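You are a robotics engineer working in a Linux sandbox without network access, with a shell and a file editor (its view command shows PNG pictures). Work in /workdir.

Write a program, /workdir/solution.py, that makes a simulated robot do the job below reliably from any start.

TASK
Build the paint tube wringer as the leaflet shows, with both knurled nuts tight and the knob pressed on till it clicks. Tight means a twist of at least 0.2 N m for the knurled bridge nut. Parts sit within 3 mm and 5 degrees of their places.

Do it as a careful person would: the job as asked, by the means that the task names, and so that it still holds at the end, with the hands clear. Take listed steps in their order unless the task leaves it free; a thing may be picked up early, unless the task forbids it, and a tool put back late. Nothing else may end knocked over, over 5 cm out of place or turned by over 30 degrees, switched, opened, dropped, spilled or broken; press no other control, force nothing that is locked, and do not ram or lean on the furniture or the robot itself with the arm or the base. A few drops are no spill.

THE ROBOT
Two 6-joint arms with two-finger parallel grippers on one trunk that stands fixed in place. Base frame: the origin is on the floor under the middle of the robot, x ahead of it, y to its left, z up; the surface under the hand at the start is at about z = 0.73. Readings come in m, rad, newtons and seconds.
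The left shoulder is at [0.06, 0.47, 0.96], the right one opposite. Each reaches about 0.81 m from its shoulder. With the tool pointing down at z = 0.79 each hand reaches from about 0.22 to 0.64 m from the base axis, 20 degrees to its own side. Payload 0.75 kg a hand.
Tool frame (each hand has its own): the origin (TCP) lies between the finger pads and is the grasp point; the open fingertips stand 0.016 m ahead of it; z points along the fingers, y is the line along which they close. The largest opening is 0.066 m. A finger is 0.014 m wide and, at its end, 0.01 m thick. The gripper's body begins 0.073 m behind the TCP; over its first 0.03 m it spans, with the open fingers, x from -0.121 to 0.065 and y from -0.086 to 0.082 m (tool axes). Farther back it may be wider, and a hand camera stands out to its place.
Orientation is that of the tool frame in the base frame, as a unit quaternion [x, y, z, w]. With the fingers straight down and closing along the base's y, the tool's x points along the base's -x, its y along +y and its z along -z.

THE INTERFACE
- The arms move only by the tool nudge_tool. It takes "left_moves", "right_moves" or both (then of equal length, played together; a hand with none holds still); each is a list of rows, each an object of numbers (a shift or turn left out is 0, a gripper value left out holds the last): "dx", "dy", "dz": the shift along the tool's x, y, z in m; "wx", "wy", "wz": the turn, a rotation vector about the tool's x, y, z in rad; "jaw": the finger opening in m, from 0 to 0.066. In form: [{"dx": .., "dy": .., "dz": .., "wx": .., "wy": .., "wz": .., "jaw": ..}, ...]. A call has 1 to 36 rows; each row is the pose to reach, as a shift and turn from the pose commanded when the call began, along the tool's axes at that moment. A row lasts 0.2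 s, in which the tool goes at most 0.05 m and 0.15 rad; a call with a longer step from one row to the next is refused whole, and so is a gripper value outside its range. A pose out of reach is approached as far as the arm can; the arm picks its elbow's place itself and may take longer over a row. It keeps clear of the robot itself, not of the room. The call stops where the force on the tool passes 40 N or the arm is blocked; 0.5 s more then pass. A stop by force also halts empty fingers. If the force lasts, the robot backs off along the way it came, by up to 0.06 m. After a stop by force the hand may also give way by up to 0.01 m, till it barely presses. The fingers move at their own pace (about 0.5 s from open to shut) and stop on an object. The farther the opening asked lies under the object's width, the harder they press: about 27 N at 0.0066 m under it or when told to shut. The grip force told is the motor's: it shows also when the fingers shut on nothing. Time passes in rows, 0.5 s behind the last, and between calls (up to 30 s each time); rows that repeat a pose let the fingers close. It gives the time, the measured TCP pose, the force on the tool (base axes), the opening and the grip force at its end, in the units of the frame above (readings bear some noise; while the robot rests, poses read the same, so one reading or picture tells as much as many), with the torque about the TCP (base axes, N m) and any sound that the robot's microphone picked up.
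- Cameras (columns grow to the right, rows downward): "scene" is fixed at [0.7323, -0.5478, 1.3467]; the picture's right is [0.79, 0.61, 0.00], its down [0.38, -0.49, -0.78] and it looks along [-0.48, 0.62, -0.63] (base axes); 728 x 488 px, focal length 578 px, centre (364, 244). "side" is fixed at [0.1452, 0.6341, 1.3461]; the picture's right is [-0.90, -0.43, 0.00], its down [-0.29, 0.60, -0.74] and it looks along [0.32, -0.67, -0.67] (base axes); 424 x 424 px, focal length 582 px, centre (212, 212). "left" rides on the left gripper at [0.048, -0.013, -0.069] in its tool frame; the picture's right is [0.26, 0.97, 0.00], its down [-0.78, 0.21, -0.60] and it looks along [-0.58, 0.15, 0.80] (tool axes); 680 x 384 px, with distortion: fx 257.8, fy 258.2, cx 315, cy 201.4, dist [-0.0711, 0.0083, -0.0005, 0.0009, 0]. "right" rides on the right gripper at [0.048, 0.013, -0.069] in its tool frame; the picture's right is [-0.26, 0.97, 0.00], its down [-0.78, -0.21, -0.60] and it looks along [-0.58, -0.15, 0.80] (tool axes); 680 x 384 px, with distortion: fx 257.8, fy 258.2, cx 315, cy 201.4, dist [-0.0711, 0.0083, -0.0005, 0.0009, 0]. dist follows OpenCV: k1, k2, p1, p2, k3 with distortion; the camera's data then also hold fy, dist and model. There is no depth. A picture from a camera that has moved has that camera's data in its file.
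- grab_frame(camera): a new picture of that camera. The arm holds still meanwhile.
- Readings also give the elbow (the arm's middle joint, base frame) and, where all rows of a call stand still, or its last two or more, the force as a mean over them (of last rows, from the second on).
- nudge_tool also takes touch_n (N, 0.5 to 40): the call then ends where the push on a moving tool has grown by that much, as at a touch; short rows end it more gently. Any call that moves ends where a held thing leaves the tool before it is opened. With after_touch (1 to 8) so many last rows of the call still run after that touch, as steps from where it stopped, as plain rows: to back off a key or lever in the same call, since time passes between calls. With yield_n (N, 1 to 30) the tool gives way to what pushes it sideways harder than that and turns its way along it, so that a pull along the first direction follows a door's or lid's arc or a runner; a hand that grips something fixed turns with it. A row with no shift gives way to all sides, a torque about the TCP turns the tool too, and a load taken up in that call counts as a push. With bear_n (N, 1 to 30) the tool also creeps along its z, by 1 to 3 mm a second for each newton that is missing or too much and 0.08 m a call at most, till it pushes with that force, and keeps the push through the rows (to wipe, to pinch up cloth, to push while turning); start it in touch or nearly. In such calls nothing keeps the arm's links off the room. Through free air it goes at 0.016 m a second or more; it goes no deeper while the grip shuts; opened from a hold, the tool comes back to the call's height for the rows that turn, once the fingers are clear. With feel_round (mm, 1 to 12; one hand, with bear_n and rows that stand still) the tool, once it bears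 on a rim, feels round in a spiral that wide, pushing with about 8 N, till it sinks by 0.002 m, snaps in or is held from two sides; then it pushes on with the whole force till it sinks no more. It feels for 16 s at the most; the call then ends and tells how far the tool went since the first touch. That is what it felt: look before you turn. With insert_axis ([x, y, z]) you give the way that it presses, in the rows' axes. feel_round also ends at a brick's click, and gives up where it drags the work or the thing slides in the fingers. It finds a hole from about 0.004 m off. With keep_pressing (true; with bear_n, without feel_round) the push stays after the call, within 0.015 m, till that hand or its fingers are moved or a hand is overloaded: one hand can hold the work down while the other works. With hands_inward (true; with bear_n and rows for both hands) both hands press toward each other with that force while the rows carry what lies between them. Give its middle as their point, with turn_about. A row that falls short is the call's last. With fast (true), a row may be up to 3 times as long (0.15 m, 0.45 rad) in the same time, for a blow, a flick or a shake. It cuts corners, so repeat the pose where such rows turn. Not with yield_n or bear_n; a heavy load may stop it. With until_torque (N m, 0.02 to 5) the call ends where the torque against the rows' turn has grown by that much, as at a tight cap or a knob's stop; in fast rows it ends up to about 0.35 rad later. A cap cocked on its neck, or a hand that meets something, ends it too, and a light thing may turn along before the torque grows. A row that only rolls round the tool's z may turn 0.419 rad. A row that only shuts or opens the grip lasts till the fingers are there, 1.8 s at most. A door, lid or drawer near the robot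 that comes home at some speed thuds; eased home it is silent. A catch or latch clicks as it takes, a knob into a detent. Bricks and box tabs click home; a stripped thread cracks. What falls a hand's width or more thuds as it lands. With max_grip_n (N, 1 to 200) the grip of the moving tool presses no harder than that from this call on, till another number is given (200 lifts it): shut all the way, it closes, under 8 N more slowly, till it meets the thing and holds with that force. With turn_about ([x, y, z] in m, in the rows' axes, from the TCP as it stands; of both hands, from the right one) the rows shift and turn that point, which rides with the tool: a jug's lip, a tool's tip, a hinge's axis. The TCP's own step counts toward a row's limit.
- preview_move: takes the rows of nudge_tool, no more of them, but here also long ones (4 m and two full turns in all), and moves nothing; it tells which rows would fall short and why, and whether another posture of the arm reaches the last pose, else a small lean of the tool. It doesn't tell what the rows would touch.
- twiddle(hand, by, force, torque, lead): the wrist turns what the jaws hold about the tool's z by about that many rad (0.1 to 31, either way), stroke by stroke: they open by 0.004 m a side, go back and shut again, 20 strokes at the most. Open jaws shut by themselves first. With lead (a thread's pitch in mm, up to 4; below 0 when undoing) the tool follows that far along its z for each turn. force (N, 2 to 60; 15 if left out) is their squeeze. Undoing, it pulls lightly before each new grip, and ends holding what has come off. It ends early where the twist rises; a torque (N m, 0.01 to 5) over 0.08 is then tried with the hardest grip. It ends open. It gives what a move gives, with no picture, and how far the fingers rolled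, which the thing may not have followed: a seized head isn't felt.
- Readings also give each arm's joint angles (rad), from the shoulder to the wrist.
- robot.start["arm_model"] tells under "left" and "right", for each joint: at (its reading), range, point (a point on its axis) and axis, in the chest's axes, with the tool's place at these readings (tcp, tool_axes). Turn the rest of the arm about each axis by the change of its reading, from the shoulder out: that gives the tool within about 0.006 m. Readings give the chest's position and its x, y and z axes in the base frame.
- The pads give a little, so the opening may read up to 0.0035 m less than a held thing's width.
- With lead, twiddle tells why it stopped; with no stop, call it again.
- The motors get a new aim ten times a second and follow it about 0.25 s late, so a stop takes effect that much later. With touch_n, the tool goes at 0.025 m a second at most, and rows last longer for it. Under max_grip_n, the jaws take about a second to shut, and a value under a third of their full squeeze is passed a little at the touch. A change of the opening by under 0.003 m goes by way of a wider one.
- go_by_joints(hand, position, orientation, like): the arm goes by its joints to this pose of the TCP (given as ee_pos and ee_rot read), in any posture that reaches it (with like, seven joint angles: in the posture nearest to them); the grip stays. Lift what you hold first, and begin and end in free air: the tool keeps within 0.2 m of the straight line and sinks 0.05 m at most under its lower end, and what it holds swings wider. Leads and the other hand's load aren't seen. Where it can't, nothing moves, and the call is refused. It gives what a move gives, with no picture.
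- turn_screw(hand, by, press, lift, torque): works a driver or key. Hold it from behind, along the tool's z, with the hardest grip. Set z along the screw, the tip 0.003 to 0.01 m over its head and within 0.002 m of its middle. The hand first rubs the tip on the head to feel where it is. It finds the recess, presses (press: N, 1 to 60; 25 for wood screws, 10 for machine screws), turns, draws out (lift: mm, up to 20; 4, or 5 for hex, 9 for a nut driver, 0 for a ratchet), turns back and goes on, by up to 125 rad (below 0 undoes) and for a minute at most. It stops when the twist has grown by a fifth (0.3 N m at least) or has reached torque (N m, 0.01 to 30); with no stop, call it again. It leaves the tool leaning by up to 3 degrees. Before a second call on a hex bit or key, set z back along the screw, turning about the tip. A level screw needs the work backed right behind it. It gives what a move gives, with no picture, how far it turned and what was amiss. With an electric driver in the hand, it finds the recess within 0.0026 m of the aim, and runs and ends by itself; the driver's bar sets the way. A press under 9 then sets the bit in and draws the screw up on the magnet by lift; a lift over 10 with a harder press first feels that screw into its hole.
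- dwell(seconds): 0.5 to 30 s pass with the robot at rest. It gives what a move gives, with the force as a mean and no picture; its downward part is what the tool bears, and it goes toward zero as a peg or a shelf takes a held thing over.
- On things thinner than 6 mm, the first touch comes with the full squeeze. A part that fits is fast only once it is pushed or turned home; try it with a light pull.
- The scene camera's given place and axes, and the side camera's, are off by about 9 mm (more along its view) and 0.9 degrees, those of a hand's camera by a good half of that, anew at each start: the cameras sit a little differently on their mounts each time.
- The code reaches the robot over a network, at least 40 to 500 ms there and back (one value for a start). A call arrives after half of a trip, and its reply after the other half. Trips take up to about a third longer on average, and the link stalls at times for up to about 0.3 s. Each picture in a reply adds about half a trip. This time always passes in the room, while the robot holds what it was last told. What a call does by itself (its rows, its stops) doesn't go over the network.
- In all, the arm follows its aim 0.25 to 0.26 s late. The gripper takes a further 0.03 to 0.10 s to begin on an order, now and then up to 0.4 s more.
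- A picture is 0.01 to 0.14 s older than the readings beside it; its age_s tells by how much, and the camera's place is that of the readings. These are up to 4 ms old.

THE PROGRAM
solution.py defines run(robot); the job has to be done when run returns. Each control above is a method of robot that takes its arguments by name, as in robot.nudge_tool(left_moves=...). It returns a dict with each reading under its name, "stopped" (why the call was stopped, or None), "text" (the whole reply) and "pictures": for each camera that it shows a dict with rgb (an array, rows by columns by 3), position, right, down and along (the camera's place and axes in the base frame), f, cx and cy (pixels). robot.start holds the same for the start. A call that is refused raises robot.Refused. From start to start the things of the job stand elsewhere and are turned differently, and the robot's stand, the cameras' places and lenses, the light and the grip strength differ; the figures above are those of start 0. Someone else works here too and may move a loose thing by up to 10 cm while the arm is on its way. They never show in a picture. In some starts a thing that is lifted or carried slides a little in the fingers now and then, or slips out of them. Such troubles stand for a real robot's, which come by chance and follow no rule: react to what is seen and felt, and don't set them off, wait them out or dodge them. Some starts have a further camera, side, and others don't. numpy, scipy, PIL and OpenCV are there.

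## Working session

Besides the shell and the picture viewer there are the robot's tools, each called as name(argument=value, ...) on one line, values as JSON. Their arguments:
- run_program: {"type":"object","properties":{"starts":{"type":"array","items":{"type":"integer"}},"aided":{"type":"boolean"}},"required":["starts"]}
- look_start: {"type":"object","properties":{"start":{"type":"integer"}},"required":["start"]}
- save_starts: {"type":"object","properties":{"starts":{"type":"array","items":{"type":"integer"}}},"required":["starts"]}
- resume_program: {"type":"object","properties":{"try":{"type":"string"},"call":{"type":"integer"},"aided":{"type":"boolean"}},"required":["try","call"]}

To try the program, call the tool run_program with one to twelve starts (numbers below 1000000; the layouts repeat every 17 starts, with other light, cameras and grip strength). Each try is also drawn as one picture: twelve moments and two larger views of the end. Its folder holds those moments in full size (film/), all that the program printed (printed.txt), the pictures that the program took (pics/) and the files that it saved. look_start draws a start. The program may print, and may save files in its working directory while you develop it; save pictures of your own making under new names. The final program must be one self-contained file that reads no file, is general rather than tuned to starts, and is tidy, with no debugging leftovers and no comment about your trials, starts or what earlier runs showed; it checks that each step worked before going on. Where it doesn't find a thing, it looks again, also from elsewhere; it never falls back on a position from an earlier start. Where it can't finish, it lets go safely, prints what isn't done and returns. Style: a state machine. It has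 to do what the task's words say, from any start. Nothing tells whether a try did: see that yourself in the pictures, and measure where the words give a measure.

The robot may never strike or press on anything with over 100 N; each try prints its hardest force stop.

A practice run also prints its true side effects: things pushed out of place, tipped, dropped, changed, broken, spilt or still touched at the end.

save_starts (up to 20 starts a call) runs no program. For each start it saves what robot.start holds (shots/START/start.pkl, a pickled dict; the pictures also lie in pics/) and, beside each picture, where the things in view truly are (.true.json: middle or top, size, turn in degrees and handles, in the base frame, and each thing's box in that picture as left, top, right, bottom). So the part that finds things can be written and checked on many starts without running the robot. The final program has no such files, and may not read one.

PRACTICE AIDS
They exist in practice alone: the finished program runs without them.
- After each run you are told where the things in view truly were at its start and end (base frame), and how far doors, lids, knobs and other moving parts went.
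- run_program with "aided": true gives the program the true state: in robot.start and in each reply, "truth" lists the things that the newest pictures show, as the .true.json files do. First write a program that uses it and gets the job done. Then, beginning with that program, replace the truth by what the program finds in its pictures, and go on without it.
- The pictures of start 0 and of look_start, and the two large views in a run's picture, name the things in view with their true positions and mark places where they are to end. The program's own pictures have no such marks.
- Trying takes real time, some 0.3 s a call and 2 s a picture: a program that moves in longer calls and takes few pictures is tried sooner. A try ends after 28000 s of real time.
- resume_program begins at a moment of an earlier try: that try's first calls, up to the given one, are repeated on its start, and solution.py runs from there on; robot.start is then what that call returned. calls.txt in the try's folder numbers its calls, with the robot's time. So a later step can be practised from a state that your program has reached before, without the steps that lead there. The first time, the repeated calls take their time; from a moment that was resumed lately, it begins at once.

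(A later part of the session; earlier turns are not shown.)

```bash
cd /workdir; cat src/70_job.py
```

```text
# ---------------------------------------------------------------------------------------------- the job

THREAD_START, LEAD, FEEL_HEIGHT = 6.3 * MM, 1 * MM / (2 * np.pi), 0.9 * MM
APPROACH, CAUGHT, SKIDDED, SNAP_TRAVEL = 8 * MM, 3.5 * MM, 3.5 * MM, 2.5 * MM
WIGGLES = np.array([2, 3, 4, 4]) * MM
SEATED = np.array([0.8 * MM, 1.5 * MM, 0.6 * MM, 0.01, 0.01, 0.01])
ON_STUD = np.array([0.3 * MM, 0.3 * MM, 3 * MM, 0.005, 0.005, 1e-4])
NUDGES = np.array([[0, 0], [0, 0], [0.8, 0], [-0.8, 0], [0, 0.8], [0, -0.8]]) * MM
TIGHT, ROLL_FRICTION = 0.2, 0.06
KNURL, ASTRAY, SEAT_PLAY = 0.4 * MM, 2.2 * MM, 2.5 * MM
REGRIP_PLAY = np.array([0.9, 1.2, 1.6]) * MM
FIRM_STROKE = np.arange(11) * 0.06
LONGEST_SWING, MOST_TURNS, MOST_FIRM_STROKES = 14, 14, 12
MOST_TROUBLES = 12


def kit():
    """The parts in the leaflet's order."""
    def seat(rot, *place):
        return pose(rot, np.array(place) * MM)

    nut_level = CHEEK_TOP + BRIDGE_THICK
    return [Part("steel roller", STEEL_KIND, seat(ALONG_SHAFT, SLOT_X, 0, 38), EZ, 47 * MM),
            Part("brass roller", BRASS_KIND, seat(ALONG_SHAFT, SLOT_X, 0, 59.5), EZ, 26 * MM),
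            Part("bridge", BRIDGE_KIND, seat(None, STUD_X - 10, 0, CHEEK_TOP), EZ, (STUD_TOP - CHEEK_TOP) * MM),
            Part("left nut", NUT_KIND, seat(None, STUD_X, STUD_Y, nut_level), EZ, (STUD_TOP - nut_level) * MM),
            Part("right nut", NUT_KIND, seat(None, STUD_X, -STUD_Y, nut_level), EZ, (STUD_TOP - nut_level) * MM),
            Part("knob", KNOB_KIND, seat(ALONG_SHAFT, SLOT_X, -53.5, 38), -EY, 14.5 * MM)]


class Job:
    """The assembly as a state machine: each state is a method that gives the next state."""

    def __init__(self, robot):
        self.robot, self.parts = robot, kit()
        self.bench = self.part = self.turner = None
        self.calibrated = False
        self.troubles = 0

    def step(self, state):
        try:
            return state()
        except (Trouble, self.robot.Refused, np.linalg.LinAlgError) as trouble:
            print("Trouble:", trouble)
            LOG("TROUBLE", trouble)
            self.troubles += 1
            return self.recover if self.bench and self.troubles < MOST_TROUBLES else self.give_up

    # ------------------------------------------------------------------ states

    def look_round(self):
        bench = self.bench = self.bench or Bench(self.robot, self.parts)
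        for arm in bench.arms:
            arm.reset_command()
        views = bench.calibrate(bench.right) + bench.calibrate(bench.left)
        self.calibrated = True
        bench.find_lost(views)
        return self.choose_part

    def choose_part(self):
        self.part = next((part for part in self.parts if not part.done), None)
        if self.part is None:
            return self.finish
        return {NUT_KIND: self.start_nut, KNOB_KIND: self.press_on}.get(self.part.kind, self.lower_in)

    def lower_in(self):
        bench, part = self.bench, self.part
        if not self.sits(part):
            puts = choices(bench.arms, part.kind, part.kind.fine_grips, self.at(part.seat), bench.terrain(part), EZ)
            self.thread(part, self.take(part, puts), 0.0)
            self.leave(part)
        bench.build_in(part)
        return self.choose_part

    def start_nut(self):
        bench, nut = self.bench, self.part
        loose = [part for part in self.parts if part.kind is NUT_KIND and not part.fitted]
        for part, place in zip(loose, sorted((part.place for part in loose), key=self.nut_order)):
            part.place = place
        puts = turning_choices(bench.arms, self.at(nut.seat), bench.terrain(nut))
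        if puts and bench.is_in(nut):
            put = min(puts.values(), key=lambda put: put.total)
            self.reach_for(nut, put)
        else:
            put = bench.fetch(nut, puts)
            self.thread(nut, nut.seat @ pose(rot_z(put.arc[0])), THREAD_START)
            put.arm.relax()
            nut.arm, nut.place = None, self.at(raised(nut.seat, THREAD_START))
            if angle_between(put.arm.tool[:3, 2], put.tool[:3, 2]) > 0.05:
                self.grip_again(nut, put, THREAD_START, put.arc[0])
        self.turner, nut.fitted = put, True
        return self.run_nut_down

    def run_nut_down(self):
        """Long strokes, till the fingers slip round the seated nut. Least is the lowest that it may be by now."""
        nut, put = self.part, self.turner
        height = least = self.bench.misfit(nut)[0]
        angles, unseen, spent = put.arc[0] - put.arc, 0.0, 0.0
        LOG("arc", len(put.arc), np.degrees(np.arccos(-put.grip.tool[2, 2])))
        while spent < MOST_TURNS * 2 * np.pi:
            turned, slipped, _ = self.stroke(nut, put, angles, least)
            height, least, unseen, spent = height - LEAD * turned, least - LEAD * turned, unseen + turned, spent + max(turned, 1.0)
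            if unseen > 6 or slipped or turned < angles[-1] or least < FEEL_HEIGHT:
                height, unseen = self.nut_height(nut, max(height, 0.0), put.arm), 0.0
                least = min(least, height)
            if slipped and height < SEAT_PLAY:
                if least < FEEL_HEIGHT:
                    return self.tighten_nut
                least = FEEL_HEIGHT
            self.grip_again(nut, put, height, put.arc[0])
        raise Trouble(f"the {nut.name} does not run down its stud")

    def tighten_nut(self):
        """Short, slow strokes with the hardest grip; longer ones would squeeze the fingers off the nut."""
        nut, put, twists = self.part, self.turner, []
        for _ in range(MOST_FIRM_STROKES):
            self.grip_again(nut, put, 0.0, put.arc.mean() + FIRM_STROKE.mean())
            _, slipped, twist = self.stroke(nut, put, FIRM_STROKE, 0.0, through=True)
            twists += [twist] * slipped
            if self.nut_height(nut, 0.0, put.arm) < SEAT_PLAY and is_tight(twists):
                nut.arm, nut.width, nut.held = put.arm, put.grip.width, inverse(put.arm.tool) @ self.at(nut.seat)
                self.leave(nut)
                self.bench.build_in(nut)
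                return self.choose_part
        raise Trouble(f"the {nut.name} does not get tight")

    def press_on(self):
        bench, knob = self.bench, self.part
        if not (self.clicked() and self.sits(knob)):
            way_in = bench.frame.place[:3, :3] @ knob.way_in
            goal = shifted(self.at(knob.seat), way_in * 3 * MM)
            seat = self.take(knob, choices(bench.arms, KNOB_KIND, KNOB_KIND.fine_grips, goal, bench.terrain(knob), way_in))
            bench.travel(knob.arm, knob.arm.pulled_in(self.tool_for(knob, seat, knob.way_in * 0.04 + EZ * 0.08)))
            self.check_both(knob)
            bench.sounds.clear()
            aim = self.thread(knob, seat, SNAP_TRAVEL)
            while not self.clicked():
                aim -= 1.5 * MM
                if aim < -16 * MM:
                    raise Trouble("the knob did not click")
                self.push(knob, seat, knob.way_in * aim)
                LOG("press", aim * 1e3, self.offset(knob, seat) * 1e3, knob.arm.force)
            self.leave(knob)
            if not self.clicked():
                raise Trouble("the knob came loose again")
        bench.build_in(knob)
        return self.choose_part

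    def recover(self):
        """Frees the hands, and finds the frame and every loose part anew."""
        bench = self.bench
        if not self.calibrated:
            return self.look_round
        for arm in bench.arms:
            if arm not in bench.parked:
                bench.withdraw(arm)
            load = bench.load_of(arm)
            if load is not None:
                if bench.frame.lost:
                    bench.relocate(bench.frame, arm)
                bench.lay_down(load, {})
        for part in bench.things:
            part.fitted, part.lost = part.done, not part.done
        bench.find_lost()
        return self.choose_part

    def give_up(self):
        for arm in self.bench.arms if self.bench else ():
            with suppress(Trouble, self.robot.Refused):
                self.bench.withdraw(arm)
                if self.bench.load_of(arm):
                    self.bench.lay_down(self.bench.load_of(arm), {})
                self.bench.park(arm)
        print("Not done:", ", ".join(part.name for part in self.parts if not part.done) or "clearing the hands")

    def finish(self):
        for arm in self.bench.arms:
            self.bench.park(arm)
        print("The wringer is built.")

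    # ------------------------------------------------------------------ putting parts in

    def at(self, seat):
        return self.bench.frame.place @ seat

    def sits(self, part):
        along, aside, tilt = self.bench.misfit(part)
        return abs(along) < 2.8 * MM and aside < 2.8 * MM and tilt < 0.07

    def clicked(self):
        """Whether the knob's catch was last heard to take rather than to let go."""
        heard = [sound for sound in self.bench.sounds if any(word in sound for word in ("snap", "click", "pop"))]
        return bool(heard) and "pop" not in heard[-1]

    def take(self, part, puts):
        """Fetches the part, and gives its seat turned as suits the hand."""
        frame = self.bench.frame.place
        put = self.bench.fetch(part, puts)
        return pose((inverse(frame) @ put.tool @ inverse(put.grip.tool))[:3, :3], part.seat[:3, 3])

    def tool_for(self, part, seat, offset):
        return self.at(shifted(seat, offset)) @ inverse(part.held)

    def offset(self, part, seat):
        """Where the held part is from its seat, in the frame's axes."""
        return (inverse(self.bench.frame.place) @ part.arm.tool @ part.held)[:3, 3] - seat[:3, 3]

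    def check_both(self, part):
        view = part.arm.look()
        self.bench.measure_load(part, view)
        self.bench.measure_frame(view, part.arm)

    def push(self, part, seat, offset):
        part.arm.move(self.tool_for(part, seat, offset), speed=0.004, free=False)

    def slide(self, part, seat, end, nudge, aim):
        """Feeds the part toward its seat in steps, keeping it lined up, till it is at the end, stays behind or skids off.
        Gives the aim reached."""
        arm, way_in, entry = part.arm, part.way_in, part.entry
        axis, guides = self.bench.frame.place[:3, :3] @ way_in, carry(part.held, part.kind.guides)
        slack, stuck_at, wiggles = 0.0, np.inf, []
        while True:
            offset = self.offset(part, seat)
            distance = offset @ way_in
            LOG("slide", aim * 1e3, offset * 1e3, arm.force)
            if distance > entry + MM:
                slack = np.clip(distance - aim, 0, CAUGHT)
            elif norm(sideways(offset, way_in)) > SKIDDED:
                return aim
            behind = distance - aim - slack
            if distance < stuck_at - 1.5 * MM:
                stuck_at, wiggles = distance, list(WIGGLES)
            if distance < end + 0.3 * MM or behind > CAUGHT and (distance < end + 1.5 * MM or not wiggles):
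                return aim
            if behind > CAUGHT:
                LOG("  wiggle")
                arm.wiggle(wiggles.pop(0))
                aim -= MM
            else:
                close = -MM < distance - entry < 4.5 * MM
                if behind < CAUGHT / 2:
                    arm.settle(self.tool_for(part, seat, way_in * distance + nudge), guides, axis, (0.6 if close else 1.1) * MM, tries=1 + 2 * close)
                aim -= 2 * MM if abs(distance - entry) < 6 * MM or behind > CAUGHT / 2 else 3.5 * MM
            self.push(part, seat, way_in * aim + nudge)

    def thread(self, part, seat, end):
        """Lines the held part up before its entry and slides it in till it is this far from its seat.
        Tries anew where it catches; a nut that holds on when drawn back has taken its thread. Gives the aim reached."""
        arm, way_in, entry = part.arm, part.way_in, part.entry
        self.bench.travel(arm, arm.pulled_in(self.tool_for(part, seat, way_in * (entry + 0.024))))
        for nudge in NUDGES @ np.array([EX, np.cross(way_in, EX)]):
            arm.move(self.tool_for(part, seat, way_in * (entry + APPROACH + 0.005)), speed=0.006)
            self.check_both(part)
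            arm.move(self.tool_for(part, seat, way_in * (entry + APPROACH) + nudge), speed=0.004)
            along = entry + APPROACH
            for _ in range(2):
                aim = self.slide(part, seat, end, nudge, along)
                self.check_both(part)
                along, aside, tilt = self.bench.misfit(part)
                LOG("threaded", self.offset(part, seat) * 1e3, np.degrees(tilt))
                if along - end < min(2.5 * MM, (entry - end) / 2) and aside < SKIDDED and tilt < 0.13:
                    return aim
                if along > entry - 5 * MM or aside > 2.5 * MM or tilt > 0.13:
                    break
            if not self.bench.draw_out(part):
                if part.kind is NUT_KIND:
                    return aim
                break
        raise Trouble(f"the {part.name} does not go into its place")

    def leave(self, part):
        """Lets go, and sees that the part sits in its place."""
        bench, arm = self.bench, part.arm
        bench.let_go(part)
        part.place, part.fitted = self.at(part.seat), True
        view = arm.look()
        bench.measure_frame(view, arm)
        part.place, score = fit(part.kind.shape, part.place, [view], SEATED, bench.solids(part), (5, 3))
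        LOG("seated", part.name, gap(part.place, self.at(part.seat)), score)
        if score < 0.35 or not self.sits(part):
            raise Trouble(f"the {part.name} does not sit in its place")
        part.place = self.at(part.seat)

    # ------------------------------------------------------------------ nuts

    def nut_order(self, place):
        """A nut that is on the stud already comes first, else the one farther left."""
        return norm((place - self.at(self.part.seat))[:3, 3]) > 15 * MM, -place[1, 3]

    def stroke(self, nut, put, angles, height, through=False):
        """Turns the held nut clockwise about its stud, near its seat step by step. Fingers that slip ride up on the knurl,
        which ends the stroke unless it is to go through. Gives the angle done, whether they slipped, and the most twist felt."""
        arm, axis = put.arm, self.at(nut.seat)
        closing = unit(sideways(arm.tool[:3, 1], EZ))
        axis = shifted(axis, closing * (closing @ (arm.tool - axis)[:3, 3]))
        start = inverse(axis) @ arm.tool
        tools = [axis @ pose(rot_z(-angle), -EZ * min(LEAD * angle, max(height, 0))) @ start for angle in angles]
        done, narrowest, slipped, twist, astray = 0, arm.opening, False, 0.0, False
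        while done < len(angles) - 1 and not astray and (through or not slipped):
            goal = np.clip((height - LEAD * angles > FEEL_HEIGHT).sum() - 1, done + 1, done + LONGEST_SWING)
            arm.swing_round(tools, done, goal, wait=2)
            done, narrowest, twist = goal, min(narrowest, arm.opening), max(twist, arm.torque[2])
            astray = norm(gap(arm.tool, tools[done])[:2]) > ASTRAY
            slipped = bool(slipped or arm.opening > narrowest + KNURL or arm.torque[2] > TIGHT + ROLL_FRICTION)
            LOG("stroke", angles[done], (height - LEAD * angles[done]) * 1e3, gap(arm.tool, tools[done]), arm.opening * 1e3, arm.torque[2], slipped)
        return angles[done], slipped, twist

    def nut_height(self, nut, guess, arm):
        view = arm.look()
        nut.place = self.at(raised(nut.seat, guess))
        self.bench.measure_frame(view, arm)
        if not self.bench.measure(nut, view, ON_STUD):
            raise Trouble(f"the {nut.name} is not on its stud")
        return self.bench.misfit(nut)[0]

    def reach_for(self, nut, put):
        """Brings the open hand down round a nut that is on its stud."""
        bench, arm, height = self.bench, put.arm, self.bench.misfit(nut)[0]
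        bench.park(bench.other(arm))
        arm.set_jaws(put.grip.opening)
        bench.travel(arm, backed(raised(put.tool, height), HOVER))
        height = self.nut_height(nut, height, arm)
        arm.move(backed(self.at(raised(nut.seat, height) @ pose(rot_z(put.arc[0]))) @ put.grip.tool, 0.004), speed=0.008)
        self.grip_again(nut, put, height, put.arc[0])

    def grip_again(self, nut, put, height, angle):
        """Opens, swings to this angle of the arc and takes hold of the nut anew."""
        arm, arc = put.arm, put.arc
        arm.relax()
        arm.set_jaws(put.grip.opening)
        level = raised(self.at(nut.seat), max(1.5 * MM, height - MM))
        here = arc[0] - (arc[0] + 0.3 - yaw_of(inverse(level) @ arm.tool @ inverse(put.grip.tool))) % (2 * np.pi) + 0.3
        tools = [level @ pose(rot_z(a)) @ put.grip.tool for a in np.linspace(here, angle, int(abs(angle - here) / ARC_STEP) + 2)]
        arm.swing_round(tools, 0, len(tools) - 1)
        middle = carry(inverse(put.grip.tool), [NUT_KIND.centre])
        if not any(arm.settle(tools[-1], middle, EZ, within, 2 * within, 3) for within in REGRIP_PLAY):
            raise Trouble(f"the hand cannot get round the {nut.name}")
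        arm.set_jaws(0)
        if abs(arm.opening - put.grip.width) > 3 * MM:
            raise Trouble(f"the {nut.name} is not on its stud")
        arm.relax()


def is_tight(twists):
    """From the most twist felt in each stroke that slipped. It is read at rest, when some of it has eased, so a clear one
    counts soon and a bare one only after more strokes."""
    return any(len(twists) >= count and max(twists) > level for count, level in ((2, TIGHT + 2 * ROLL_FRICTION), (4, TIGHT + ROLL_FRICTION), (7, TIGHT)))


def run(robot):
    job = Job(robot)
    state = job.look_round
    while state:
        state = job.step(state)
```

```bash
cd /workdir; cat src/60_bench.py
```

```text
# ---------------------------------------------------------------------------------------------- handling

TOUR = ((0, 0.06, 0.30, 0, 0, 0), (0, 0.06, 0.26, -50, 0, 0), (0, 0.06, 0.22, -100, 0, 0), (0, 0.06, 0.22, -40, 20, 0),
        (0, 0.06, 0.22, -10, 0, 25), (0, 0.06, 0.22, 20, -15, 0), (0, 0.06, 0.22, 60, 0, 0), (0, 0.06, 0.22, 100, 0, -10),
        (0, 0.06, 0.22, 40, 10, -20), (0, 0.06, 0.2, 0, 0, 0))
SWEEP = ((0.09, 0.03, -150), (0, 0.2, -150), (-0.08, 0.2, 0), (0, 0.1, 0), (-0.08, 0.1, 45), (0, 0.2, 90), (0.08, 0.27, 90), (0, 0.2, 150))
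UNKNOWN = Shape([block((-200, 180), (-430, 400), (0, 97))], step=500)
CLEARANCE = 16 * MM
HOVER, LIFT = 0.045, 0.025
RELEASE_HEIGHTS = np.array([0, 3, 6, 10]) * MM
FINGERTIPS = np.array([[0, -0.02, 0.01], [0, 0.02, 0.01]])
AT_REST = np.array([4 * MM, 4 * MM, 0.6 * MM, 0.015, 0.015, 0.06])
CAMERA_DOUBT = np.array([1 * MM, 1 * MM, 1 * MM, 0.008, 0.008, 0.008])
FRAME_TOP = EZ * CHEEK_TOP * MM
CHANCE_MATCH, FRAME_SEEN, FRAME_SURE = 0.25, 0.38, 0.52
DRAW_STEP, HELD_BACK = 3 * MM, 6.5 * MM
JOGS = np.concatenate([np.diag([3 * MM, 3 * MM, 0, 0, 0, 0.04])[[0, 1, 5]] * sign for sign in (-1, 1)])
SNUG = np.array([0.3 * MM, 0.3 * MM, 0.3 * MM, 0.02, 0.012, 0.012])
IN_FINGERS = np.array([3 * MM, 0.3 * MM, 2.5 * MM, 0.05, 0.1, 0.012])
SINKING = np.array([0, 0, 2.5 * MM, 0, 0, 0])
SLIDES = [np.array([x * MM, 0, z * MM, 0, tip, 0]) for x, z, tip in ((-7, 0, 0), (7, 0, 0), (0, 5, 0), (0, 0, -0.15), (0, 0, 0.15))]


class Part:
    """A thing of the job: where it is, who holds it how, and its seat on the frame.
    It comes to its seat from the side way_in and first meets the frame at the distance entry.
    A fitted part rides with the frame; once its step is done, it counts as a piece of the frame."""

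    def __init__(self, name, kind, seat=None, way_in=EZ, entry=0.0):
        self.name, self.kind, self.seat, self.way_in, self.entry = name, kind, seat, way_in, entry
        self.place = self.arm = self.held = self.width = None
        self.match = 1.0
        self.lost, self.fitted, self.done = True, False, False


class Bench:
    """The two arms and all that is known about the things before them."""

    def __init__(self, robot, parts):
        mat = find_mat(robot)
        self.sounds = []
        self.arms = self.left, self.right = [Arm(robot, side, mat, self.sounds) for side in ("left", "right")]
        self.frame = Part("frame", frame_kind([]))
        self.parts = parts
        self.things = [self.frame, *parts]
        self.parked, self.mishaps = set(), []

    def solids(self, *without):
        known = [part for part in self.things if not (part.lost or part.done or part.arm or part in without)]
        return [(ROBOT_SLAB, self.slab), (FIXTURES, np.eye(4))] + [(part.kind.shape, part.place) for part in known]

    @property
    def slab(self):
        """The robot's foot, from where its two shoulders have been found to be."""
        across = self.left.root - self.right.root
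        rot = rot_z(np.arctan2(-across[0], across[1]))
        middle = np.mean([arm.root - rot @ arm.shoulder for arm in self.arms], 0)
        return pose(rot, [*middle[:2], -MAT_HEIGHT])

    def terrain(self, *without):
        return Terrain(self.solids(*without) + [(UNKNOWN, np.eye(4))] * any(part.lost for part in self.things), self.mishaps)

    def load_of(self, arm):
        return next((part for part in self.parts if part.arm is arm), None)

    def put(self, part, place):
        for rider in self.parts if part is self.frame else ():
            if rider.fitted:
                rider.place = place @ inverse(part.place) @ rider.place
        part.place, part.lost = place, False

    def build_in(self, part):
        part.fitted = part.done = True
        self.frame.kind = frame_kind([part for part in self.parts if part.done])

    def misfit(self, part):
        """How far the part is from its seat: along its way in, aside, and in tilt."""
        place = inverse(self.frame.place) @ part.place
        offset, tilt = (place - part.seat)[:3, 3], angle_between(place[:3, 2], part.seat[:3, 2])
        tilt = min(tilt, np.pi - tilt) if part.kind is BRASS_KIND else tilt
        return offset @ part.way_in, norm(sideways(offset, part.way_in)), tilt

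    def is_in(self, part):
        """Whether the part is in its place or part of the way in."""
        along, aside, _ = self.misfit(part)
        return aside < 7 * MM and -5 * MM < along < part.entry + 2 * MM

    # ------------------------------------------------------------------ going about

    def outline(self, arm):
        load = self.load_of(arm)
        points = [PALM, fingers(arm.opening)]
        return np.concatenate(points + [carry(load.held, load.kind.shape.points)] if load else points)

    def travel(self, arm, goal):
        """Takes the hand to a pose, as high over everything as it must and no higher."""
        terrain, points, stops = self.terrain(), self.outline(arm), [arm.tool, goal]
        way, smooth = arm.way_through(stops)
        if not smooth:
            stops[1:1] = [arm.pulled_in(pose(swing(end[:3, 2], -EZ) @ end[:3, :3], end[:3, 3])) for end in stops]
            way, _ = arm.way_through(stops)
        height = max(tool[2, 3] + terrain.rise(carry(tool, points), CLEARANCE) for tool in way)
        corners = [arm.pulled_in(raised(stop, max(0.0, height - stop[2, 3]))) for k, stop in enumerate(stops)
                   if height > stop[2, 3] + MM or 0 < k < len(stops) - 1]
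        self.parked.discard(arm)
        arm.move(*corners, goal, speed=0.022 if self.load_of(arm) else 0.032, wait=2)

    def park(self, arm):
        if arm not in self.parked:
            self.travel(arm, arm.model.base @ pose(DOWN, [0.33, 0.45 * arm.outward, 1.0]))
            self.parked.add(arm)

    def other(self, arm):
        return self.right if arm is self.left else self.left

    def withdraw(self, arm):
        """Backs the hand out of whatever went wrong into free air, and brings its command in order.
        A part that has slipped or holds on to the frame is let go."""
        load = self.load_of(arm)
        if load is not None:
            load.place = arm.tool @ load.held
            if not (self.holds(load) and self.draw_out(load)):
                load.arm, load.lost, load = None, True, None
        if load is None:
            arm.set_jaws(min(OPEN, arm.opening + RELEASE))
        arm.relax()
        out = arm.pulled_in(backed(arm.tool, 0.03) if load is None else raised(arm.tool, LIFT))
        clear = arm.pulled_in(raised(out, max(0.0, self.terrain().rise(carry(out, self.outline(arm)), CLEARANCE))))
        arm.move(out, clear, speed=0.008, free=False)
        arm.reset_command()

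    def vantage(self, arm, target, distance, yaw, lean=(0, 0), slide=0.0):
        """A pose from which the camera sees the target: leaning, or sliding toward the shoulder, till it is in reach."""
        out = unit((target - arm.root) * [1, 1, 0])
        heading = rot_z(np.arctan2(out[1], out[0]))
        terrain, points = self.terrain(), self.outline(arm)
        for k in range(14):
            tilt = np.radians([lean[0] * arm.outward, lean[1] - (0 if slide else 3.5 * k), 0])
            rot = turn(heading @ tilt) @ heading @ rot_z(np.radians(yaw) * arm.outward) @ DOWN
            camera = pose(rot) @ arm.model.mount
            tool = pose(rot, target - out * slide * k - distance * camera[:3, :3] @ unit([0, -0.3, 1]) - camera[:3, 3])
            tool = raised(tool, max(0.0, terrain.rise(carry(tool, points), CLEARANCE) + 0.01))
            if arm.reaches(tool, 0.578):
                return tool
        return None

    def views_from(self, arm, stations, learn=False):
        views = []
        self.park(self.other(arm))
        for station in stations:
            tool = self.vantage(arm, *station)
            if tool is not None:
                self.travel(arm, tool)
                views.append(arm.look(learn))
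        return views

    # ------------------------------------------------------------------ looking

    def calibrate(self, arm):
        """Shows the mat to the hand's camera from many postures, and gives the pictures."""
        stations = [(np.array([x, y * arm.outward, 0]), distance, yaw, lean, 0.02) for x, y, distance, yaw, *lean in TOUR]
        views = self.views_from(arm, stations, learn=True) + self.sweep(arm, learn=True)
        if len(arm.model.sightings) < 8:
            raise Trouble(f"the {arm.side} camera cannot make out the mat's grid")
        return [view for view in views if view.located]

    def sweep(self, arm, learn=False, twist=0):
        stations = [(np.array([x, y * arm.outward, 0]), 0.24, yaw + twist) for x, y, yaw in SWEEP]
        return self.views_from(arm, stations, learn)

    def hints(self, part):
        """Where to look first for a part seen before: where that was, and on the way into its seat."""
        hints = [] if part.place is None else [[part.place]]
        if hints and part is not self.frame and norm((part.place - self.frame.place @ part.seat)[:3, 3]) < 0.08:
            hints.append([self.frame.place @ shifted(part.seat, part.way_in * part.entry * share) for share in (0, 0.5, 1)])
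        return hints

    def could_lie(self, kind, terrain, place):
        """Whether a thing could be there: before the robot, and not in mid-air."""
        return (carry(inverse(self.slab), place[:3, 3])[0] > ROBOT_FRONT
                and terrain.rise(carry(place, kind.shape.points), 4 * MM, grazing=True) > -8 * MM)

    def recognise(self, views):
        """Searches the pictures for the things that are lost. True if none is left."""
        for part in self.things:
            if part.lost and (part is self.frame or not self.frame.lost):
                alike = [other for other in self.things if other.lost and other.kind is part.kind]
                hints = [hint for other in alike for hint in self.hints(other)]
                possible = partial(self.could_lie, part.kind, Terrain(self.solids()))
                for other, (place, score) in zip(alike, search(part.kind, views, self.solids(), len(alike), hints, possible)):
                    self.put(other, place)
                    LOG("found", other.name, place, score)
        return not any(part.lost for part in self.things)

    def find_lost(self, views=()):
        """Searches these pictures, then looks all over the table, again and again from other sides."""
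        views, twists = list(views), [0, 45, -45]
        while not (views and self.recognise(views[-36:])):
            if not twists:
                raise Trouble("cannot find the " + " and the ".join(part.name for part in self.things if part.lost))
            twist = twists.pop(0)
            views += [view for arm in sorted(self.arms, key=lambda arm: arm in self.parked) for view in self.sweep(arm, twist=twist)]

    def relocate(self, part, arm):
        """Finds a thing that is no longer where it was: first close by, then all over the table."""
        part.lost = True
        self.find_lost(self.views_from(arm, [(part.place[:3, 3] * [1, 1, 0], 0.25, yaw) for yaw in (-70, 0, 70)]))

    def measure(self, part, view, spread=AT_REST, spans=(10, 6, 3)):
        """Corrects a lying part's pose from a close picture. Gives the match, or zero if it is not there."""
        place, score = rate(part.kind, part.place, [view], self.solids(part), spread, spans, least_cover=0.4)
        LOG("measure", part.name, gap(place, part.place), score)
        if score < 0.25:
            return 0.0
        part.place = place
        return score

    def measure_frame(self, view, arm):
        """Corrects where the frame stands; where no grid was seen, also the height and lean of the camera."""
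        frame, shape, load = self.frame.place, self.frame.kind.shape, self.load_of(arm)
        others = self.solids(self.frame) + ([(load.kind.shape, view.tool @ load.held)] if load else [])
        spread = np.diag(FLAT ** 2) + spread_about(view.place, CAMERA_DOUBT / (6 if view.located else 1), frame[:3, 3])
        fits = [fit(shape, frame, [view], spread, others, spans) for spans in ((5, 3), (14, 9, 5, 3))]
        if best_of(fits)[1] < FRAME_SURE:
            fits += [fit(shape, stepped(frame, jog), [view], spread, others, (9, 5, 3)) for jog in JOGS]
        place, score = max(fits, key=lambda found: (found[1] - CHANCE_MATCH) * len(shape.edges(found[0], view, others)[0]))
        LOG("frame", gap(place, frame), score)
        if score < FRAME_SEEN:
            self.frame.lost = True
            raise Trouble("the frame is not where it was")
        self.put(self.frame, pose(rot_z(yaw_of(place)), carry(place, FRAME_TOP) * [1, 1, 0]))
        fix = self.frame.place @ inverse(place)
        arm.touch_up, view.place, view.tool = fix @ arm.touch_up, fix @ view.place, fix @ view.tool

    @staticmethod
    def holds(part):
        return part.width - 4.5 * MM < part.arm.opening < part.width + 3.5 * MM

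    def measure_load(self, part, view):
        """Corrects how the part sits between the fingers. It is taken to have slid only where that matches clearly better."""
        if not self.holds(part):
            raise Trouble(f"the {part.name} left the fingers")

        def fitted(deviations, slide=0 * SNUG):
            guess = view.tool @ stepped(part.held, slide)
            spread = spread_about(view.tool, deviations, guess[:3, 3]) + np.diag(SINKING ** 2)
            return fit(part.kind.shape, guess, [view], spread, self.solids(), (12, 6, 3))

        snug, loose = fitted(SNUG), fitted(IN_FINGERS)
        if max(snug[1], loose[1]) < 0.8 * part.match:
            loose = best_of([loose] + [fitted(IN_FINGERS, slide) for slide in SLIDES])
        place, score = loose if loose[1] > 1.12 * snug[1] else snug
        LOG("load", part.name, gap(inverse(view.tool) @ place, part.held), snug[1], loose[1], part.arm.opening)
        part.held, part.place, part.match = inverse(view.tool) @ place, place, score

    # ------------------------------------------------------------------ taking and leaving

    def pick(self, part, choice):
        """Takes a part up. False if it was not where it had been seen."""
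        arm, grip = choice.arm, choice.grip
        part.place = choice.tool @ inverse(grip.tool)
        self.mishaps.append(choice.tool)
        self.park(self.other(arm))
        arm.set_jaws(grip.opening)
        self.travel(arm, backed(choice.tool, HOVER))
        match, tool = self.measure(part, arm.look()), part.place @ grip.tool
        if not match or norm((tool - choice.tool)[:3, 3]) > 5 * MM:
            self.mishaps.pop()
            if match < 0.4:
                self.relocate(part, arm)
            return False
        for distance in (0.02, 0.007, 0.0):
            arm.move(backed(tool, distance), speed=0.008)
        arm.settle(tool, FINGERTIPS, EZ, 1.0 * MM, 1.3 * MM)
        LOG("at grip", part.name, gap(arm.tool, tool), arm.force)
        if norm(gap(arm.tool, tool)[:3]) > 4 * MM:
            raise Trouble(f"the fingers did not get round the {part.name}")
        held = inverse(arm.tool) @ part.place
        arm.set_jaws(0)
        part.arm, part.width, part.match = arm, grip.width, 0.55
        part.held = part.kind.between_jaws(held)
        if not self.draw_out(part):
            raise Trouble(f"the {part.name} has jammed")
        arm.move(arm.pulled_in(raised(arm.tool, LIFT)), speed=0.01)
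        self.measure_load(part, arm.look())
        self.mishaps.pop()
        return True

    def draw_out(self, part):
        """Draws a held part out of its place, if it is in it, in short steps.
        False if it holds on, as a nut in its thread does: a harder pull would drag the frame."""
        if self.is_in(part):
            arm, start, way = part.arm, part.arm.tool, self.frame.place[:3, :3] @ part.way_in
            arm.relax()
            for distance in np.arange(DRAW_STEP, part.entry - self.misfit(part)[0] + 12 * MM, DRAW_STEP):
                goal = arm.pulled_in(shifted(start, distance * way))
                arm.move(goal, speed=0.004, free=False)
                LOG("draw", distance * 1e3, (goal - arm.tool)[:3, 3] @ way * 1e3, arm.force)
                if (goal - arm.tool)[:3, 3] @ way > HELD_BACK:
                    arm.relax()
                    return False
        return True

    def let_go(self, part):
        arm = part.arm
        part.place = arm.tool @ part.held
        arm.relax()
        arm.set_jaws(min(OPEN, part.width + RELEASE))
        part.arm = None
        tool = arm.tool
        arm.move(backed(tool, 0.012), backed(tool, HOVER), speed=0.01)

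    def lay_down(self, part, puts):
        """Puts the held part on the mat where a hand can best take it on to one of the puts."""
        arm = part.arm
        hold = Choice(0.0, arm, Grip(inverse(part.held), part.width, part.width + RELEASE), arm.tool)
        for height in RELEASE_HEIGHTS:
            _, spot = relay(self.arms, part.kind, part.place, [hold], puts, Terrain(self.solids(), self.mishaps), height=height)
            LOG("lay", part.name, spot)
            if spot is not None:
                break
        else:
            raise Trouble(f"there is no room to lay the {part.name} down")
        self.travel(arm, arm.pulled_in(raised(spot, LIFT) @ inverse(part.held)))
        self.measure_load(part, arm.look())
        for above in (0.012, 0.004, 0.0):
            arm.move(raised(spot, above) @ inverse(part.held), speed=0.006, free=above > 0)
        LOG("laid", gap(arm.tool @ part.held, spot), arm.force)
        self.let_go(part)
        part.place = part.kind.at_rest(shifted(spot, (part.place - spot)[:3, 3]))
        if part.kind.overturned(spot):
            self.relocate(part, arm)

    def fetch(self, part, puts):
        """Gets the part into a hand that can fit it, and gives that hand's choice among the puts."""
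        if not puts:
            raise Trouble(f"no hand reaches the place of the {part.name}")
        for _ in range(8):
            pick, put = plan(self.arms, part.kind, part.place, puts, self.terrain(part))
            if pick is None:
                raise Trouble(f"no hand can take the {part.name}")
            if self.pick(part, pick):
                if put is not None:
                    return put
                self.lay_down(part, puts)
        raise Trouble(f"could not get hold of the {part.name}")
```

```bash
cd /workdir; cat src/50_planning.py src/35_kinds.py
```

```text
# ---------------------------------------------------------------------------------------------- room to move

def skin(body, step):
    """Points spread over the surface of a convex body."""
    points = []
    for a, b, c in body[ConvexHull(body).simplices]:
        n = int(max(norm(b - a), norm(c - a), norm(c - b)) / step * 1.5) + 1
        points += [a + (b - a) * i / n + (c - a) * j / n for i in range(n + 1) for j in range(n + 1 - i)]
    points = np.concatenate([body, points])
    return np.concatenate([body, points[np.unique((points / step).round(), axis=0, return_index=True)[1]]])


PALM = MM * np.concatenate([skin(body, 9) for body in (
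    block((-24, 24), (-86, 86), (-100, -73)), block((22, 66), (-32, 32), (-95, -69)), rod((42, -100), (42, -235), sides=12),
    prism([(-24, -80), (-112, -92), (-122, -100), (-122, -122), (-80, -140), (-24, -140)], (-24, 24)))])
ONE_FINGER = np.concatenate([skin(body.reshape(-1, 3), 4 * MM) for body in [PAD] + [finger(0, 1)[k:k + 2] for k in range(1, len(FINGER) - 1)]])
RELEASE = 9 * MM
RELAY_COST, MISHAP_COST, DETOUR_COST = 2.0, 4.0, 15.0
ALIKE = np.array([0.012, 0.012, 0.012, 0.2, 0.2, 0.2])
ROOMY_SPOT = np.array([-0.1, -0.08])
ARC_STEP = 0.135


def fingers(opening):
    one = ONE_FINGER + [0, opening / 2, 0]
    return np.concatenate([one, one * [1, -1, 1]])


class Terrain:
    """The height of everything around the mat, as a map, and the tool's poses in which a pick has failed."""

    CELL, CORNER, SIZE = 0.002, np.array([-0.5, -0.6]), (460, 600)
    LEAFLET_FOOT, LEAFLET_SLOPE, LEAFLET_TOP = 0.18, 2.1, 0.27
    MARGINS = ((6 * MM, 16 * MM, 0.0), (4 * MM, 10 * MM, 0.7), (2 * MM, 4 * MM, 3.0))

    def __init__(self, solids, mishaps=()):
        self.mishaps = mishaps
        self.cells = self.CORNER + self.CELL * np.moveaxis(np.indices(self.SIZE), 0, -1)
        self.floor = floor_at(self.cells).astype(np.float32)
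        leaflet = np.minimum((self.cells[..., 0] - self.LEAFLET_FOOT) * self.LEAFLET_SLOPE, self.LEAFLET_TOP)
        self.things = np.where(leaflet > 0, leaflet, -1).astype(np.float32)
        self.maps = {}
        for shape, place in solids:
            for body, planes in zip(shape.bodies, shape.planes):
                self._add(carry(place, body), planes @ inverse(place))

    def _add(self, corners, planes):
        low, high = self._cell(corners.min(0)), self._cell(corners.max(0)) + 1
        area = np.s_[low[0]:high[0], low[1]:high[1]]
        slope = np.where(np.abs(planes[:, 2]) < 1e-4, 1e-4, planes[:, 2])
        level = -(self.cells[area] @ planes[:, :2].T + planes[:, 3] - 0.5 * MM) / slope
        top, bottom = level[..., slope > 0].min(-1), level[..., slope < 0].max(-1)
        self.things[area] = np.maximum(self.things[area], np.where(top >= bottom, top, -1))

    def _cell(self, points):
        return np.clip(((points[..., :2] - self.CORNER) / self.CELL).round().astype(int), 0, np.array(self.SIZE) - 1)

    def rise(self, points, margin, grazing=False):
        """How far the points must go up to keep the margin; grazing ones may come close to the floor."""
        if (margin, grazing) not in self.maps:
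            disc = cv2.getStructuringElement(cv2.MORPH_ELLIPSE, (2 * round(margin / self.CELL) + 1,) * 2)
            floor = cv2.dilate(self.floor, np.ones((3, 3))) if grazing else cv2.dilate(self.floor, disc) + margin
            self.maps[margin, grazing] = np.maximum(floor, cv2.dilate(self.things, disc) + margin)
        return (self.maps[margin, grazing][tuple(self._cell(points).T)] - points[:, 2]).max()

    def tightness(self, tools, opening):
        """A cost for how closely the hand passes other things at these poses; infinite where it would touch."""
        tips, palm = (np.concatenate([carry(tool, points) for tool in tools]) for points in (fingers(opening), PALM))
        for tip_margin, palm_margin, cost in self.MARGINS:
            if self.rise(tips, tip_margin, grazing=True) <= 0 and self.rise(palm, palm_margin) <= 0:
                return cost
        return np.inf

    def wariness(self, tool):
        return MISHAP_COST * sum(norm(gap(tool, mishap) / ALIKE) < 1 for mishap in self.mishaps)


def backed(tool, distance):
    return shifted(tool, -distance * tool[:3, 2])


def raised(place, height):
    return shifted(place, height * EZ)


def awkwardness(arm, tool):
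    """A cost for nearing full stretch, the shoulder's stop or a straight wrist, for jaws that close aslant and for a twisted wrist."""
    q = arm.joints(tool)
    nearness = np.array([(arm.stretch(tool) - 0.555) / 0.025, (q[1] - 1.13) / 0.04, (0.45 - q[4]) / 0.15])
    return (nearness.clip(0) ** 2).sum() + 6 * tool[2, 1] ** 2 + 0.05 * norm(q[[3, 5]])


class Choice:
    """An arm, a grip, and the tool's pose for them."""

    def __init__(self, cost, arm, grip, tool):
        self.cost, self.arm, self.grip, self.tool = cost, arm, grip, tool
        self.arc = None

    @property
    def total(self):
        return self.cost + self.grip.cost


def choose(arm, grip, places, terrain, way_in=None):
    """The best of a part's equivalent poses to hold it in. With way_in, the part comes from that side and the camera looks ahead."""
    best = Choice(np.inf, arm, grip, None)
    tools = places @ grip.tool
    tools = [tool for tool in tools[tools[:, 2, 2] < -0.4]
             if (way_in is None or (tool @ arm.model.mount)[:3, 2] @ way_in < 0) and arm.reaches(tool)]
    for cost, _, tool in sorted((awkwardness(arm, t) + terrain.wariness(t), i, t) for i, t in enumerate(tools)):
        if cost >= best.cost:
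            break
        path = [backed(tool, distance) for distance in (0, 0.008, 0.02, 0.045)]
        opening = grip.opening
        if way_in is not None:
            path += [shifted(tool, way_in * distance) for distance in (0.02, 0.04)]
            opening = grip.width + RELEASE
        cost += terrain.tightness(path, opening)
        if cost < best.cost and all(arm.reaches(step, REACH + 0.008, 0.18) for step in path):
            best = Choice(cost, arm, grip, tool)
    return best


def choices(arms, kind, grips, place, terrain, way_in=None):
    """Every arm and grip that can hold a part in this pose."""
    found = (choose(arm, grip, place @ kind.turns, terrain, way_in) for arm in arms for grip in grips)
    return {(choice.arm, choice.grip): choice for choice in found if choice.cost < np.inf}


def turning_choices(arms, seat, terrain):
    """Every arm and grip that can turn a nut on this seat, each with its longest clockwise arc of angles.
    Where the stud is too far for an upright tool, a leaning one swings round the stud's axis."""
    found = {}
    for arm, grip in ((arm, grip) for arm in arms for grip in NUT_KIND.fine_grips if grip.tool[2, 2] < -0.75):
        arcs, roll = [[]], -np.inf
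        for angle in -ARC_STEP * np.arange(4 * np.pi / ARC_STEP):
            tool = seat @ pose(rot_z(angle)) @ grip.tool
            fine = arm.reaches(raised(tool, 0.01)) and abs(arm.joints(tool)[5]) < 2.8 and arm.joints(tool)[4] > 0.45
            if not fine or arm.joints(tool)[5] < roll:
                arcs.append([])
            if fine and terrain.tightness([raised(tool, 3 * MM)], grip.opening) < np.inf:
                arcs[-1].append(angle)
            else:
                arcs.append([])
            roll = arm.joints(tool)[5] if fine else -np.inf
        arc = list(max(arcs, key=len))
        while arc and arm.stretch(seat @ pose(rot_z(arc[0])) @ grip.tool) > EASY_REACH:
            arc.pop(0)
        if len(arc) > 6:
            tool = seat @ pose(rot_z(arc[0])) @ grip.tool
            found[arm, grip] = Choice(100 / len(arc) - 2.5 - grip.cost / 2, arm, grip, tool)
            found[arm, grip].arc = np.array(arc)
    return found


def free_spots(kind, place, terrain):
    """The poses on the bare mat in which a part may be put down for a while."""
    for rest in kind.next_rests(place):
        for x in np.arange(-0.14, 0.141, 0.035):
            for y in np.arange(-0.225, 0.226, 0.0375):
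                spot = kind.lying(rest, np.array([x, y]))
                outline = np.concatenate([carry(end, np.r_[kind.shape.points, kind.inside]) for end in (spot, kind.at_rest(spot))])
                if (np.abs(outline[:, :2]) < MAT_HALF - 0.008).all() and terrain.rise(outline * [1, 1, 0] + 1e-4, 0.012, True) <= 0:
                    yield spot


def cheapest(found, count):
    """Of each arm's choices, the few that cost least."""
    found = sorted(found, key=lambda choice: choice.total)
    return [choice for k, choice in enumerate(found) if sum(other.arm is choice.arm for other in found[:k]) < count]


def onward_cost(arms, kind, place, lasts, terrain, limit):
    """What it takes to go on from a pose on the mat: at best one of the last choices, else one more detour."""
    cost = DETOUR_COST * (2 - place[2, 2]) + 30 * norm(place[:2, 3] - ROOMY_SPOT)
    if kind.overturned(place) and cost < limit:
        picks = (choose(arm, grip, place @ kind.turns, terrain) for grip in kind.righting_grips(place) for arm in arms)
        cost += DETOUR_COST * all(pick.cost > DETOUR_COST / 2 for pick in picks)
    for last in lasts:
        if last.total < min(limit, cost):
            cost = min(cost, last.total + choose(last.arm, last.grip, place @ kind.turns, terrain).cost)
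    return cost


def relay(arms, kind, place, firsts, puts, terrain, limit=np.inf, height=0.0):
    """The best way to lay a part down, from this height, so that it can go on from there: the pick, and the pose to let it go in."""
    best, lasts = (None, None), cheapest(puts.values(), 6)
    for spot in sorted(free_spots(kind, place, terrain), key=lambda spot: norm(spot[:2, 3] - ROOMY_SPOT)) if firsts else ():
        base = RELAY_COST + 3 * (norm(spot[:2, 3] - place[:2, 3]) + norm(spot[:2, 3]))
        base += onward_cost(arms, kind, kind.at_rest(spot), lasts, terrain, limit - base - min(first.total for first in firsts))
        for first in firsts:
            if base + first.total < limit:
                put = choose(first.arm, first.grip, raised(spot, height) @ kind.turns, terrain, EZ)
                if base + first.total + put.cost < limit:
                    limit, best = base + first.total + put.cost, (first, put.tool @ inverse(put.grip.tool))
    LOG("relay", limit)
    return best


def plan(arms, kind, place, puts, terrain):
    """How to bring a part to one of the puts: the pick, and the put unless the part has to be laid down first."""
    picks = choices(arms, kind, kind.fine_grips, place, terrain)
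    direct = [(picks[key].cost + put.total, picks[key], put) for key, put in puts.items() if key in picks]
    cost, pick, put = min(direct, key=lambda option: option[0], default=(np.inf, None, None))
    if cost > RELAY_COST + min(put.total for put in puts.values()) + 1:
        picks.update(choices(arms, kind, [grip for grip in kind.grips if grip.rough], place, terrain))
        firsts = cheapest(picks.values(), 10) + cheapest([picks[key] for key in product(arms, kind.righting_grips(place)) if key in picks], 4)
        first, _ = relay(arms, kind, place, firsts, puts, terrain, cost)
        if first is not None:
            pick, put = first, None
    LOG("plan", cost, pick and pick.arm.side, pick and pick.tool, put and put.tool)
    return pick, put
# ---------------------------------------------------------------------------------------------- grips

class Grip:
    """A way to hold a part: the tool's pose in the part's frame. A rough one only serves to shift the part."""

    def __init__(self, tool, width, opening, cost=0.0, rough=False):
        self.tool, self.width, self.opening, self.cost, self.rough = tool, width, opening, cost, rough


def grip_from_above(lying, point, floor, width, opening, lean, skew=0, cost=0.0, rough=False):
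    """For a part with the attitude lying: the jaws close along y, the middle line of their pads passes through the point,
    and their ends come down to floor below it (mm). The tool leans about y and is skewed about x (degrees)."""
    rot = DOWN @ rot_y(np.radians(lean))
    back = pose(None, -EZ * (floor * MM + (PAD @ rot[2]).min()) / rot[2, 2])
    tool = pose(lying.T @ turn(EX * np.radians(skew)) @ rot, np.array(point) * MM) @ back
    return Grip(tool, width * MM, opening * MM, cost + (lean / 25) ** 2, rough)


class Kind:
    """A sort of part: its shape and look, how it may be held, how it is symmetric, how it may lie, and the points that guide it in.
    One without grips stands on the mat throughout."""

    def __init__(self, shape, tint, grips, turns, rests, guides=((0, 0, 0),), twin=None):
        self.shape, self.tint, self.grips, self.rests = shape, tint, grips, rests
        self.guides = np.array(guides) * MM
        self.fine_grips = [grip for grip in grips if not grip.rough]
        self.stands = not grips
        self.twin = None if twin is None else pose(twin)
        self.turns = np.array([pose(rot) for rot in turns])
        body = shape.bodies[0]
        self.centre = (body.min(0) + body.max(0)) / 2
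        self.inside = self.centre + 0.6 * (np.linspace(body, self.centre, 3, endpoint=False).reshape(-1, 3) - self.centre)

    def squared(self, place):
        """The same pose of a round part, with its x level."""
        if len(self.turns) == 1:
            return place
        axis = place[:3, 2]
        x = unit(np.cross(EZ, axis) if abs(axis[2]) < 0.995 else np.cross(EY, axis))
        return pose(np.c_[x, np.cross(axis, x), axis], place[:3, 3])

    def uprights(self, place):
        """The part's own directions that point up when it lies on a level floor."""
        if self.shape in (STEEL, BRASS):
            return [unit(place[2, :3] * [1, 1, 0])]
        return [BRIDGE_REST[2], -EZ, EX, -EX] if self.shape is BRIDGE else [EZ, -EZ]

    def overturned(self, place):
        return self.shape not in (STEEL, BRASS) and place[2, 2] < 0.6

    def righting_grips(self, place):
        """The grips that lean far enough to bring an overturned part a quarter turn toward upright."""
        low, high = -np.cos(angle_between(place[:3, 2], EZ) - np.array([0.8, 0.65]))
        return [grip for grip in self.grips if grip.rough and low < grip.tool[2, 2] < high and abs(grip.tool[2, 1]) < 0.01]

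    def between_jaws(self, held):
        """How a part with this pose in the tool's frame comes to sit when the jaws shut: in their middle, its axis along the pads."""
        axis = held[:3, 1 if self.shape is BRIDGE else 2]
        rot = swing(axis, axis * [1, 0, 1]) @ held[:3, :3]
        return pose(rot, carry(held, self.centre) * [1, 0, 1] - rot @ self.centre)

    def next_rests(self, place):
        """The attitudes to lay the part down in. A hand cannot turn it right over: a nut or the knob goes by way of its rim,
        and the bridge is let go leaning on an edge or an end, so that it tips onto its feet."""
        if self.shape in (STEEL, BRASS):
            return [rot @ ALONG_SHAFT for rot in about_z(90)]
        if self.shape is BRIDGE:
            return [rot @ rest for rest in (BRIDGE_LEANS if self.overturned(place) else [BRIDGE_REST]) for rot in about_z(45)]
        if self.overturned(place):
            return [np.eye(3), *(rot @ rot_y(np.pi / 2) for rot in about_z(45)), rot_y(np.pi)]
        return [np.eye(3)]

    def at_rest(self, place):
        """Where on the mat the part ends up when it is let go in one of those attitudes."""
        up, corners = place[:3, :3] @ BRIDGE_REST[2], carry(place, self.shape.corners)
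        foot = corners[corners[:, 2] < corners[:, 2].min() + MM].mean(0)
        tip = swing(up, EZ) if self.shape is BRIDGE and up[2] > 0 else np.eye(3)
        return self.lying(tip @ place[:3, :3], foot + tip @ (carry(place, self.centre) - foot))

    def lying(self, rot, spot, floor=0.0):
        """The pose with this attitude, its centre over the spot and its lowest point on the floor."""
        height = 0.0 if self.stands else -(self.shape.corners @ rot[2]).min()
        return pose(rot, [*(spot[:2] - (rot @ self.centre)[:2]), floor + height])


def about_z(step):
    return [rot_z(angle) for angle in np.radians(np.arange(0, 360, step))]


def round_rests():
    tipped = [rot @ rot_y(angle) for angle in (0.75, 1.7) for rot in about_z(45)]
    return [np.eye(3), rot_y(np.pi)] + tipped


def roller_grips():
    return [grip_from_above(rot_z(flip) @ ALONG_SHAFT, (0, 0, along), depth + 0.08 * abs(lean), 21.4, 35, lean,
                            cost=abs(along) / 12 + (8.5 - depth) / 3)
            for flip in (-np.pi / 2, np.pi / 2) for lean in range(-30, 31, 10) for along in (0, -12, 12) for depth in (8.5, 5.5)]


def bridge_grips():
    """The bridge lies aslant on its feet; jaws that come nearer to level get deeper round it."""
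    skews, floors = {10: 0.0, 14: 1.0, 0: 0.5, -10: 1.5}, {6: 0.0, 3.5: 1.0, 0: 4.0}
    return [grip_from_above(rot_z(side * np.pi / 2), (0, along, 4.5), floor, 46, 55, lean, skew * side,
                            skews[skew] + floors[floor] + abs(along) / 12, rough=abs(along) > 15)
            for skew in skews for floor in floors for side in (-1, 1) for along in (0, -15, 15, -30, 30, -42, 42)
            for lean in (0, -8, 8, -15, 15, -22, 22, -30, 30, -37, 37, -45, 45)]


def overturned_bridge_grips():
    """Across the thickness of a bridge that stands on a long edge, and across the width of one that lies on its back."""
    on_edge = [grip_from_above(rot_z(side * np.pi / 2) @ rot_y(edge * np.pi / 2), (-12 * edge, along, 4.5), floor, BRIDGE_THICK, 23, lean,
                               cost=abs(along) / 12 + (8 - floor) / 3, rough=True)
               for side in (-1, 1) for edge in (-1, 1) for along in (0, -18, 18) for floor in (8, 1) for lean in range(-45, 46, 15)]
    on_back = [grip_from_above(rot_z(side * np.pi / 2) @ rot_y(np.pi), (0, along, 4.5), floor, 46, 55, lean, cost=3.5 - floor, rough=True)
               for side in (-1, 1) for floor in (3.5, 1.5) for lean in (0, -15, 15, -28, 28, -38, 38, -45, 45)
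               for along in (0, -38, 38) if abs(lean) < 30 or along * side * lean < 0]
    return on_edge + on_back


def round_grips(middle, floor, rough_floors, width, weight):
    """Across the rim of a nut or knob, whose middle is this far from the hub's end: lying on its hub, on its face, or on its rim."""
    grips = [grip_from_above(np.eye(3), (0, 0, middle), floor, width, width + 13, lean) for lean in range(-50, 51, 5)]
    for lying, depth in zip((np.eye(3), rot_y(np.pi), rot_y(np.pi / 2), rot_y(-np.pi / 2)), (*rough_floors, 7, 7)):
        grips += [grip_from_above(lying, (0, 0, middle), depth - less, width, width + 8, lean, skew, 1 + abs(skew) / 8 + less / 2, rough=True)
                  for lean in range(-56, 57, 4) for skew in range(-16, 17, 4) for less in (0, 3.5) if abs(lean) + 2 * abs(skew) <= 60]
    for grip in grips:
        grip.cost *= weight
    return grips


def frame_kind(parts):
    """The frame with these parts on their seats."""
    bodies = FRAME.bodies + [carry(part.seat, body) for part in parts for body in part.kind.shape.bodies]
    return Kind(Shape([body / MM for body in bodies], step=3), "red", [], [np.eye(3)], about_z(15))


BRIDGE_REST = rot_y(0.283)
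BRIDGE_LEANS = [rot_y(0.97), rot_y(-0.97), turn(1.37 * EX), turn(-1.37 * EX), rot_y(np.pi)]
JOURNALS, BRIDGE_HOLES = ((0, 0, -40), (0, 0, 40)), ((10, -STUD_Y, 0), (10, STUD_Y, 0))
ROLLER_RESTS = [rot @ ALONG_SHAFT for rot in about_z(22.5)]
STEEL_KIND = Kind(STEEL, "grey", roller_grips(), about_z(10), ROLLER_RESTS, JOURNALS, rot_y(np.pi))
BRASS_KIND = Kind(BRASS, "gold", roller_grips(), about_z(10) + [rot_y(np.pi) @ rot for rot in about_z(10)], ROLLER_RESTS[:8], JOURNALS)
BRIDGE_KIND = Kind(BRIDGE, "black", bridge_grips() + overturned_bridge_grips(), [np.eye(3)],
                   [rot @ rot_y(tip) for rot in about_z(15) for tip in (0, 0.283, 0.55, 1.0, np.pi / 2, np.pi)], BRIDGE_HOLES, rot_z(np.pi))
NUT_KIND = Kind(NUT, "gold", round_grips(8, 6, (5, 4.5), 26.4, 1), about_z(15), round_rests())
KNOB_KIND = Kind(KNOB, "cream", round_grips(14, 8, (4, 6), 37.6, 0.5), about_z(7.5), round_rests())
```

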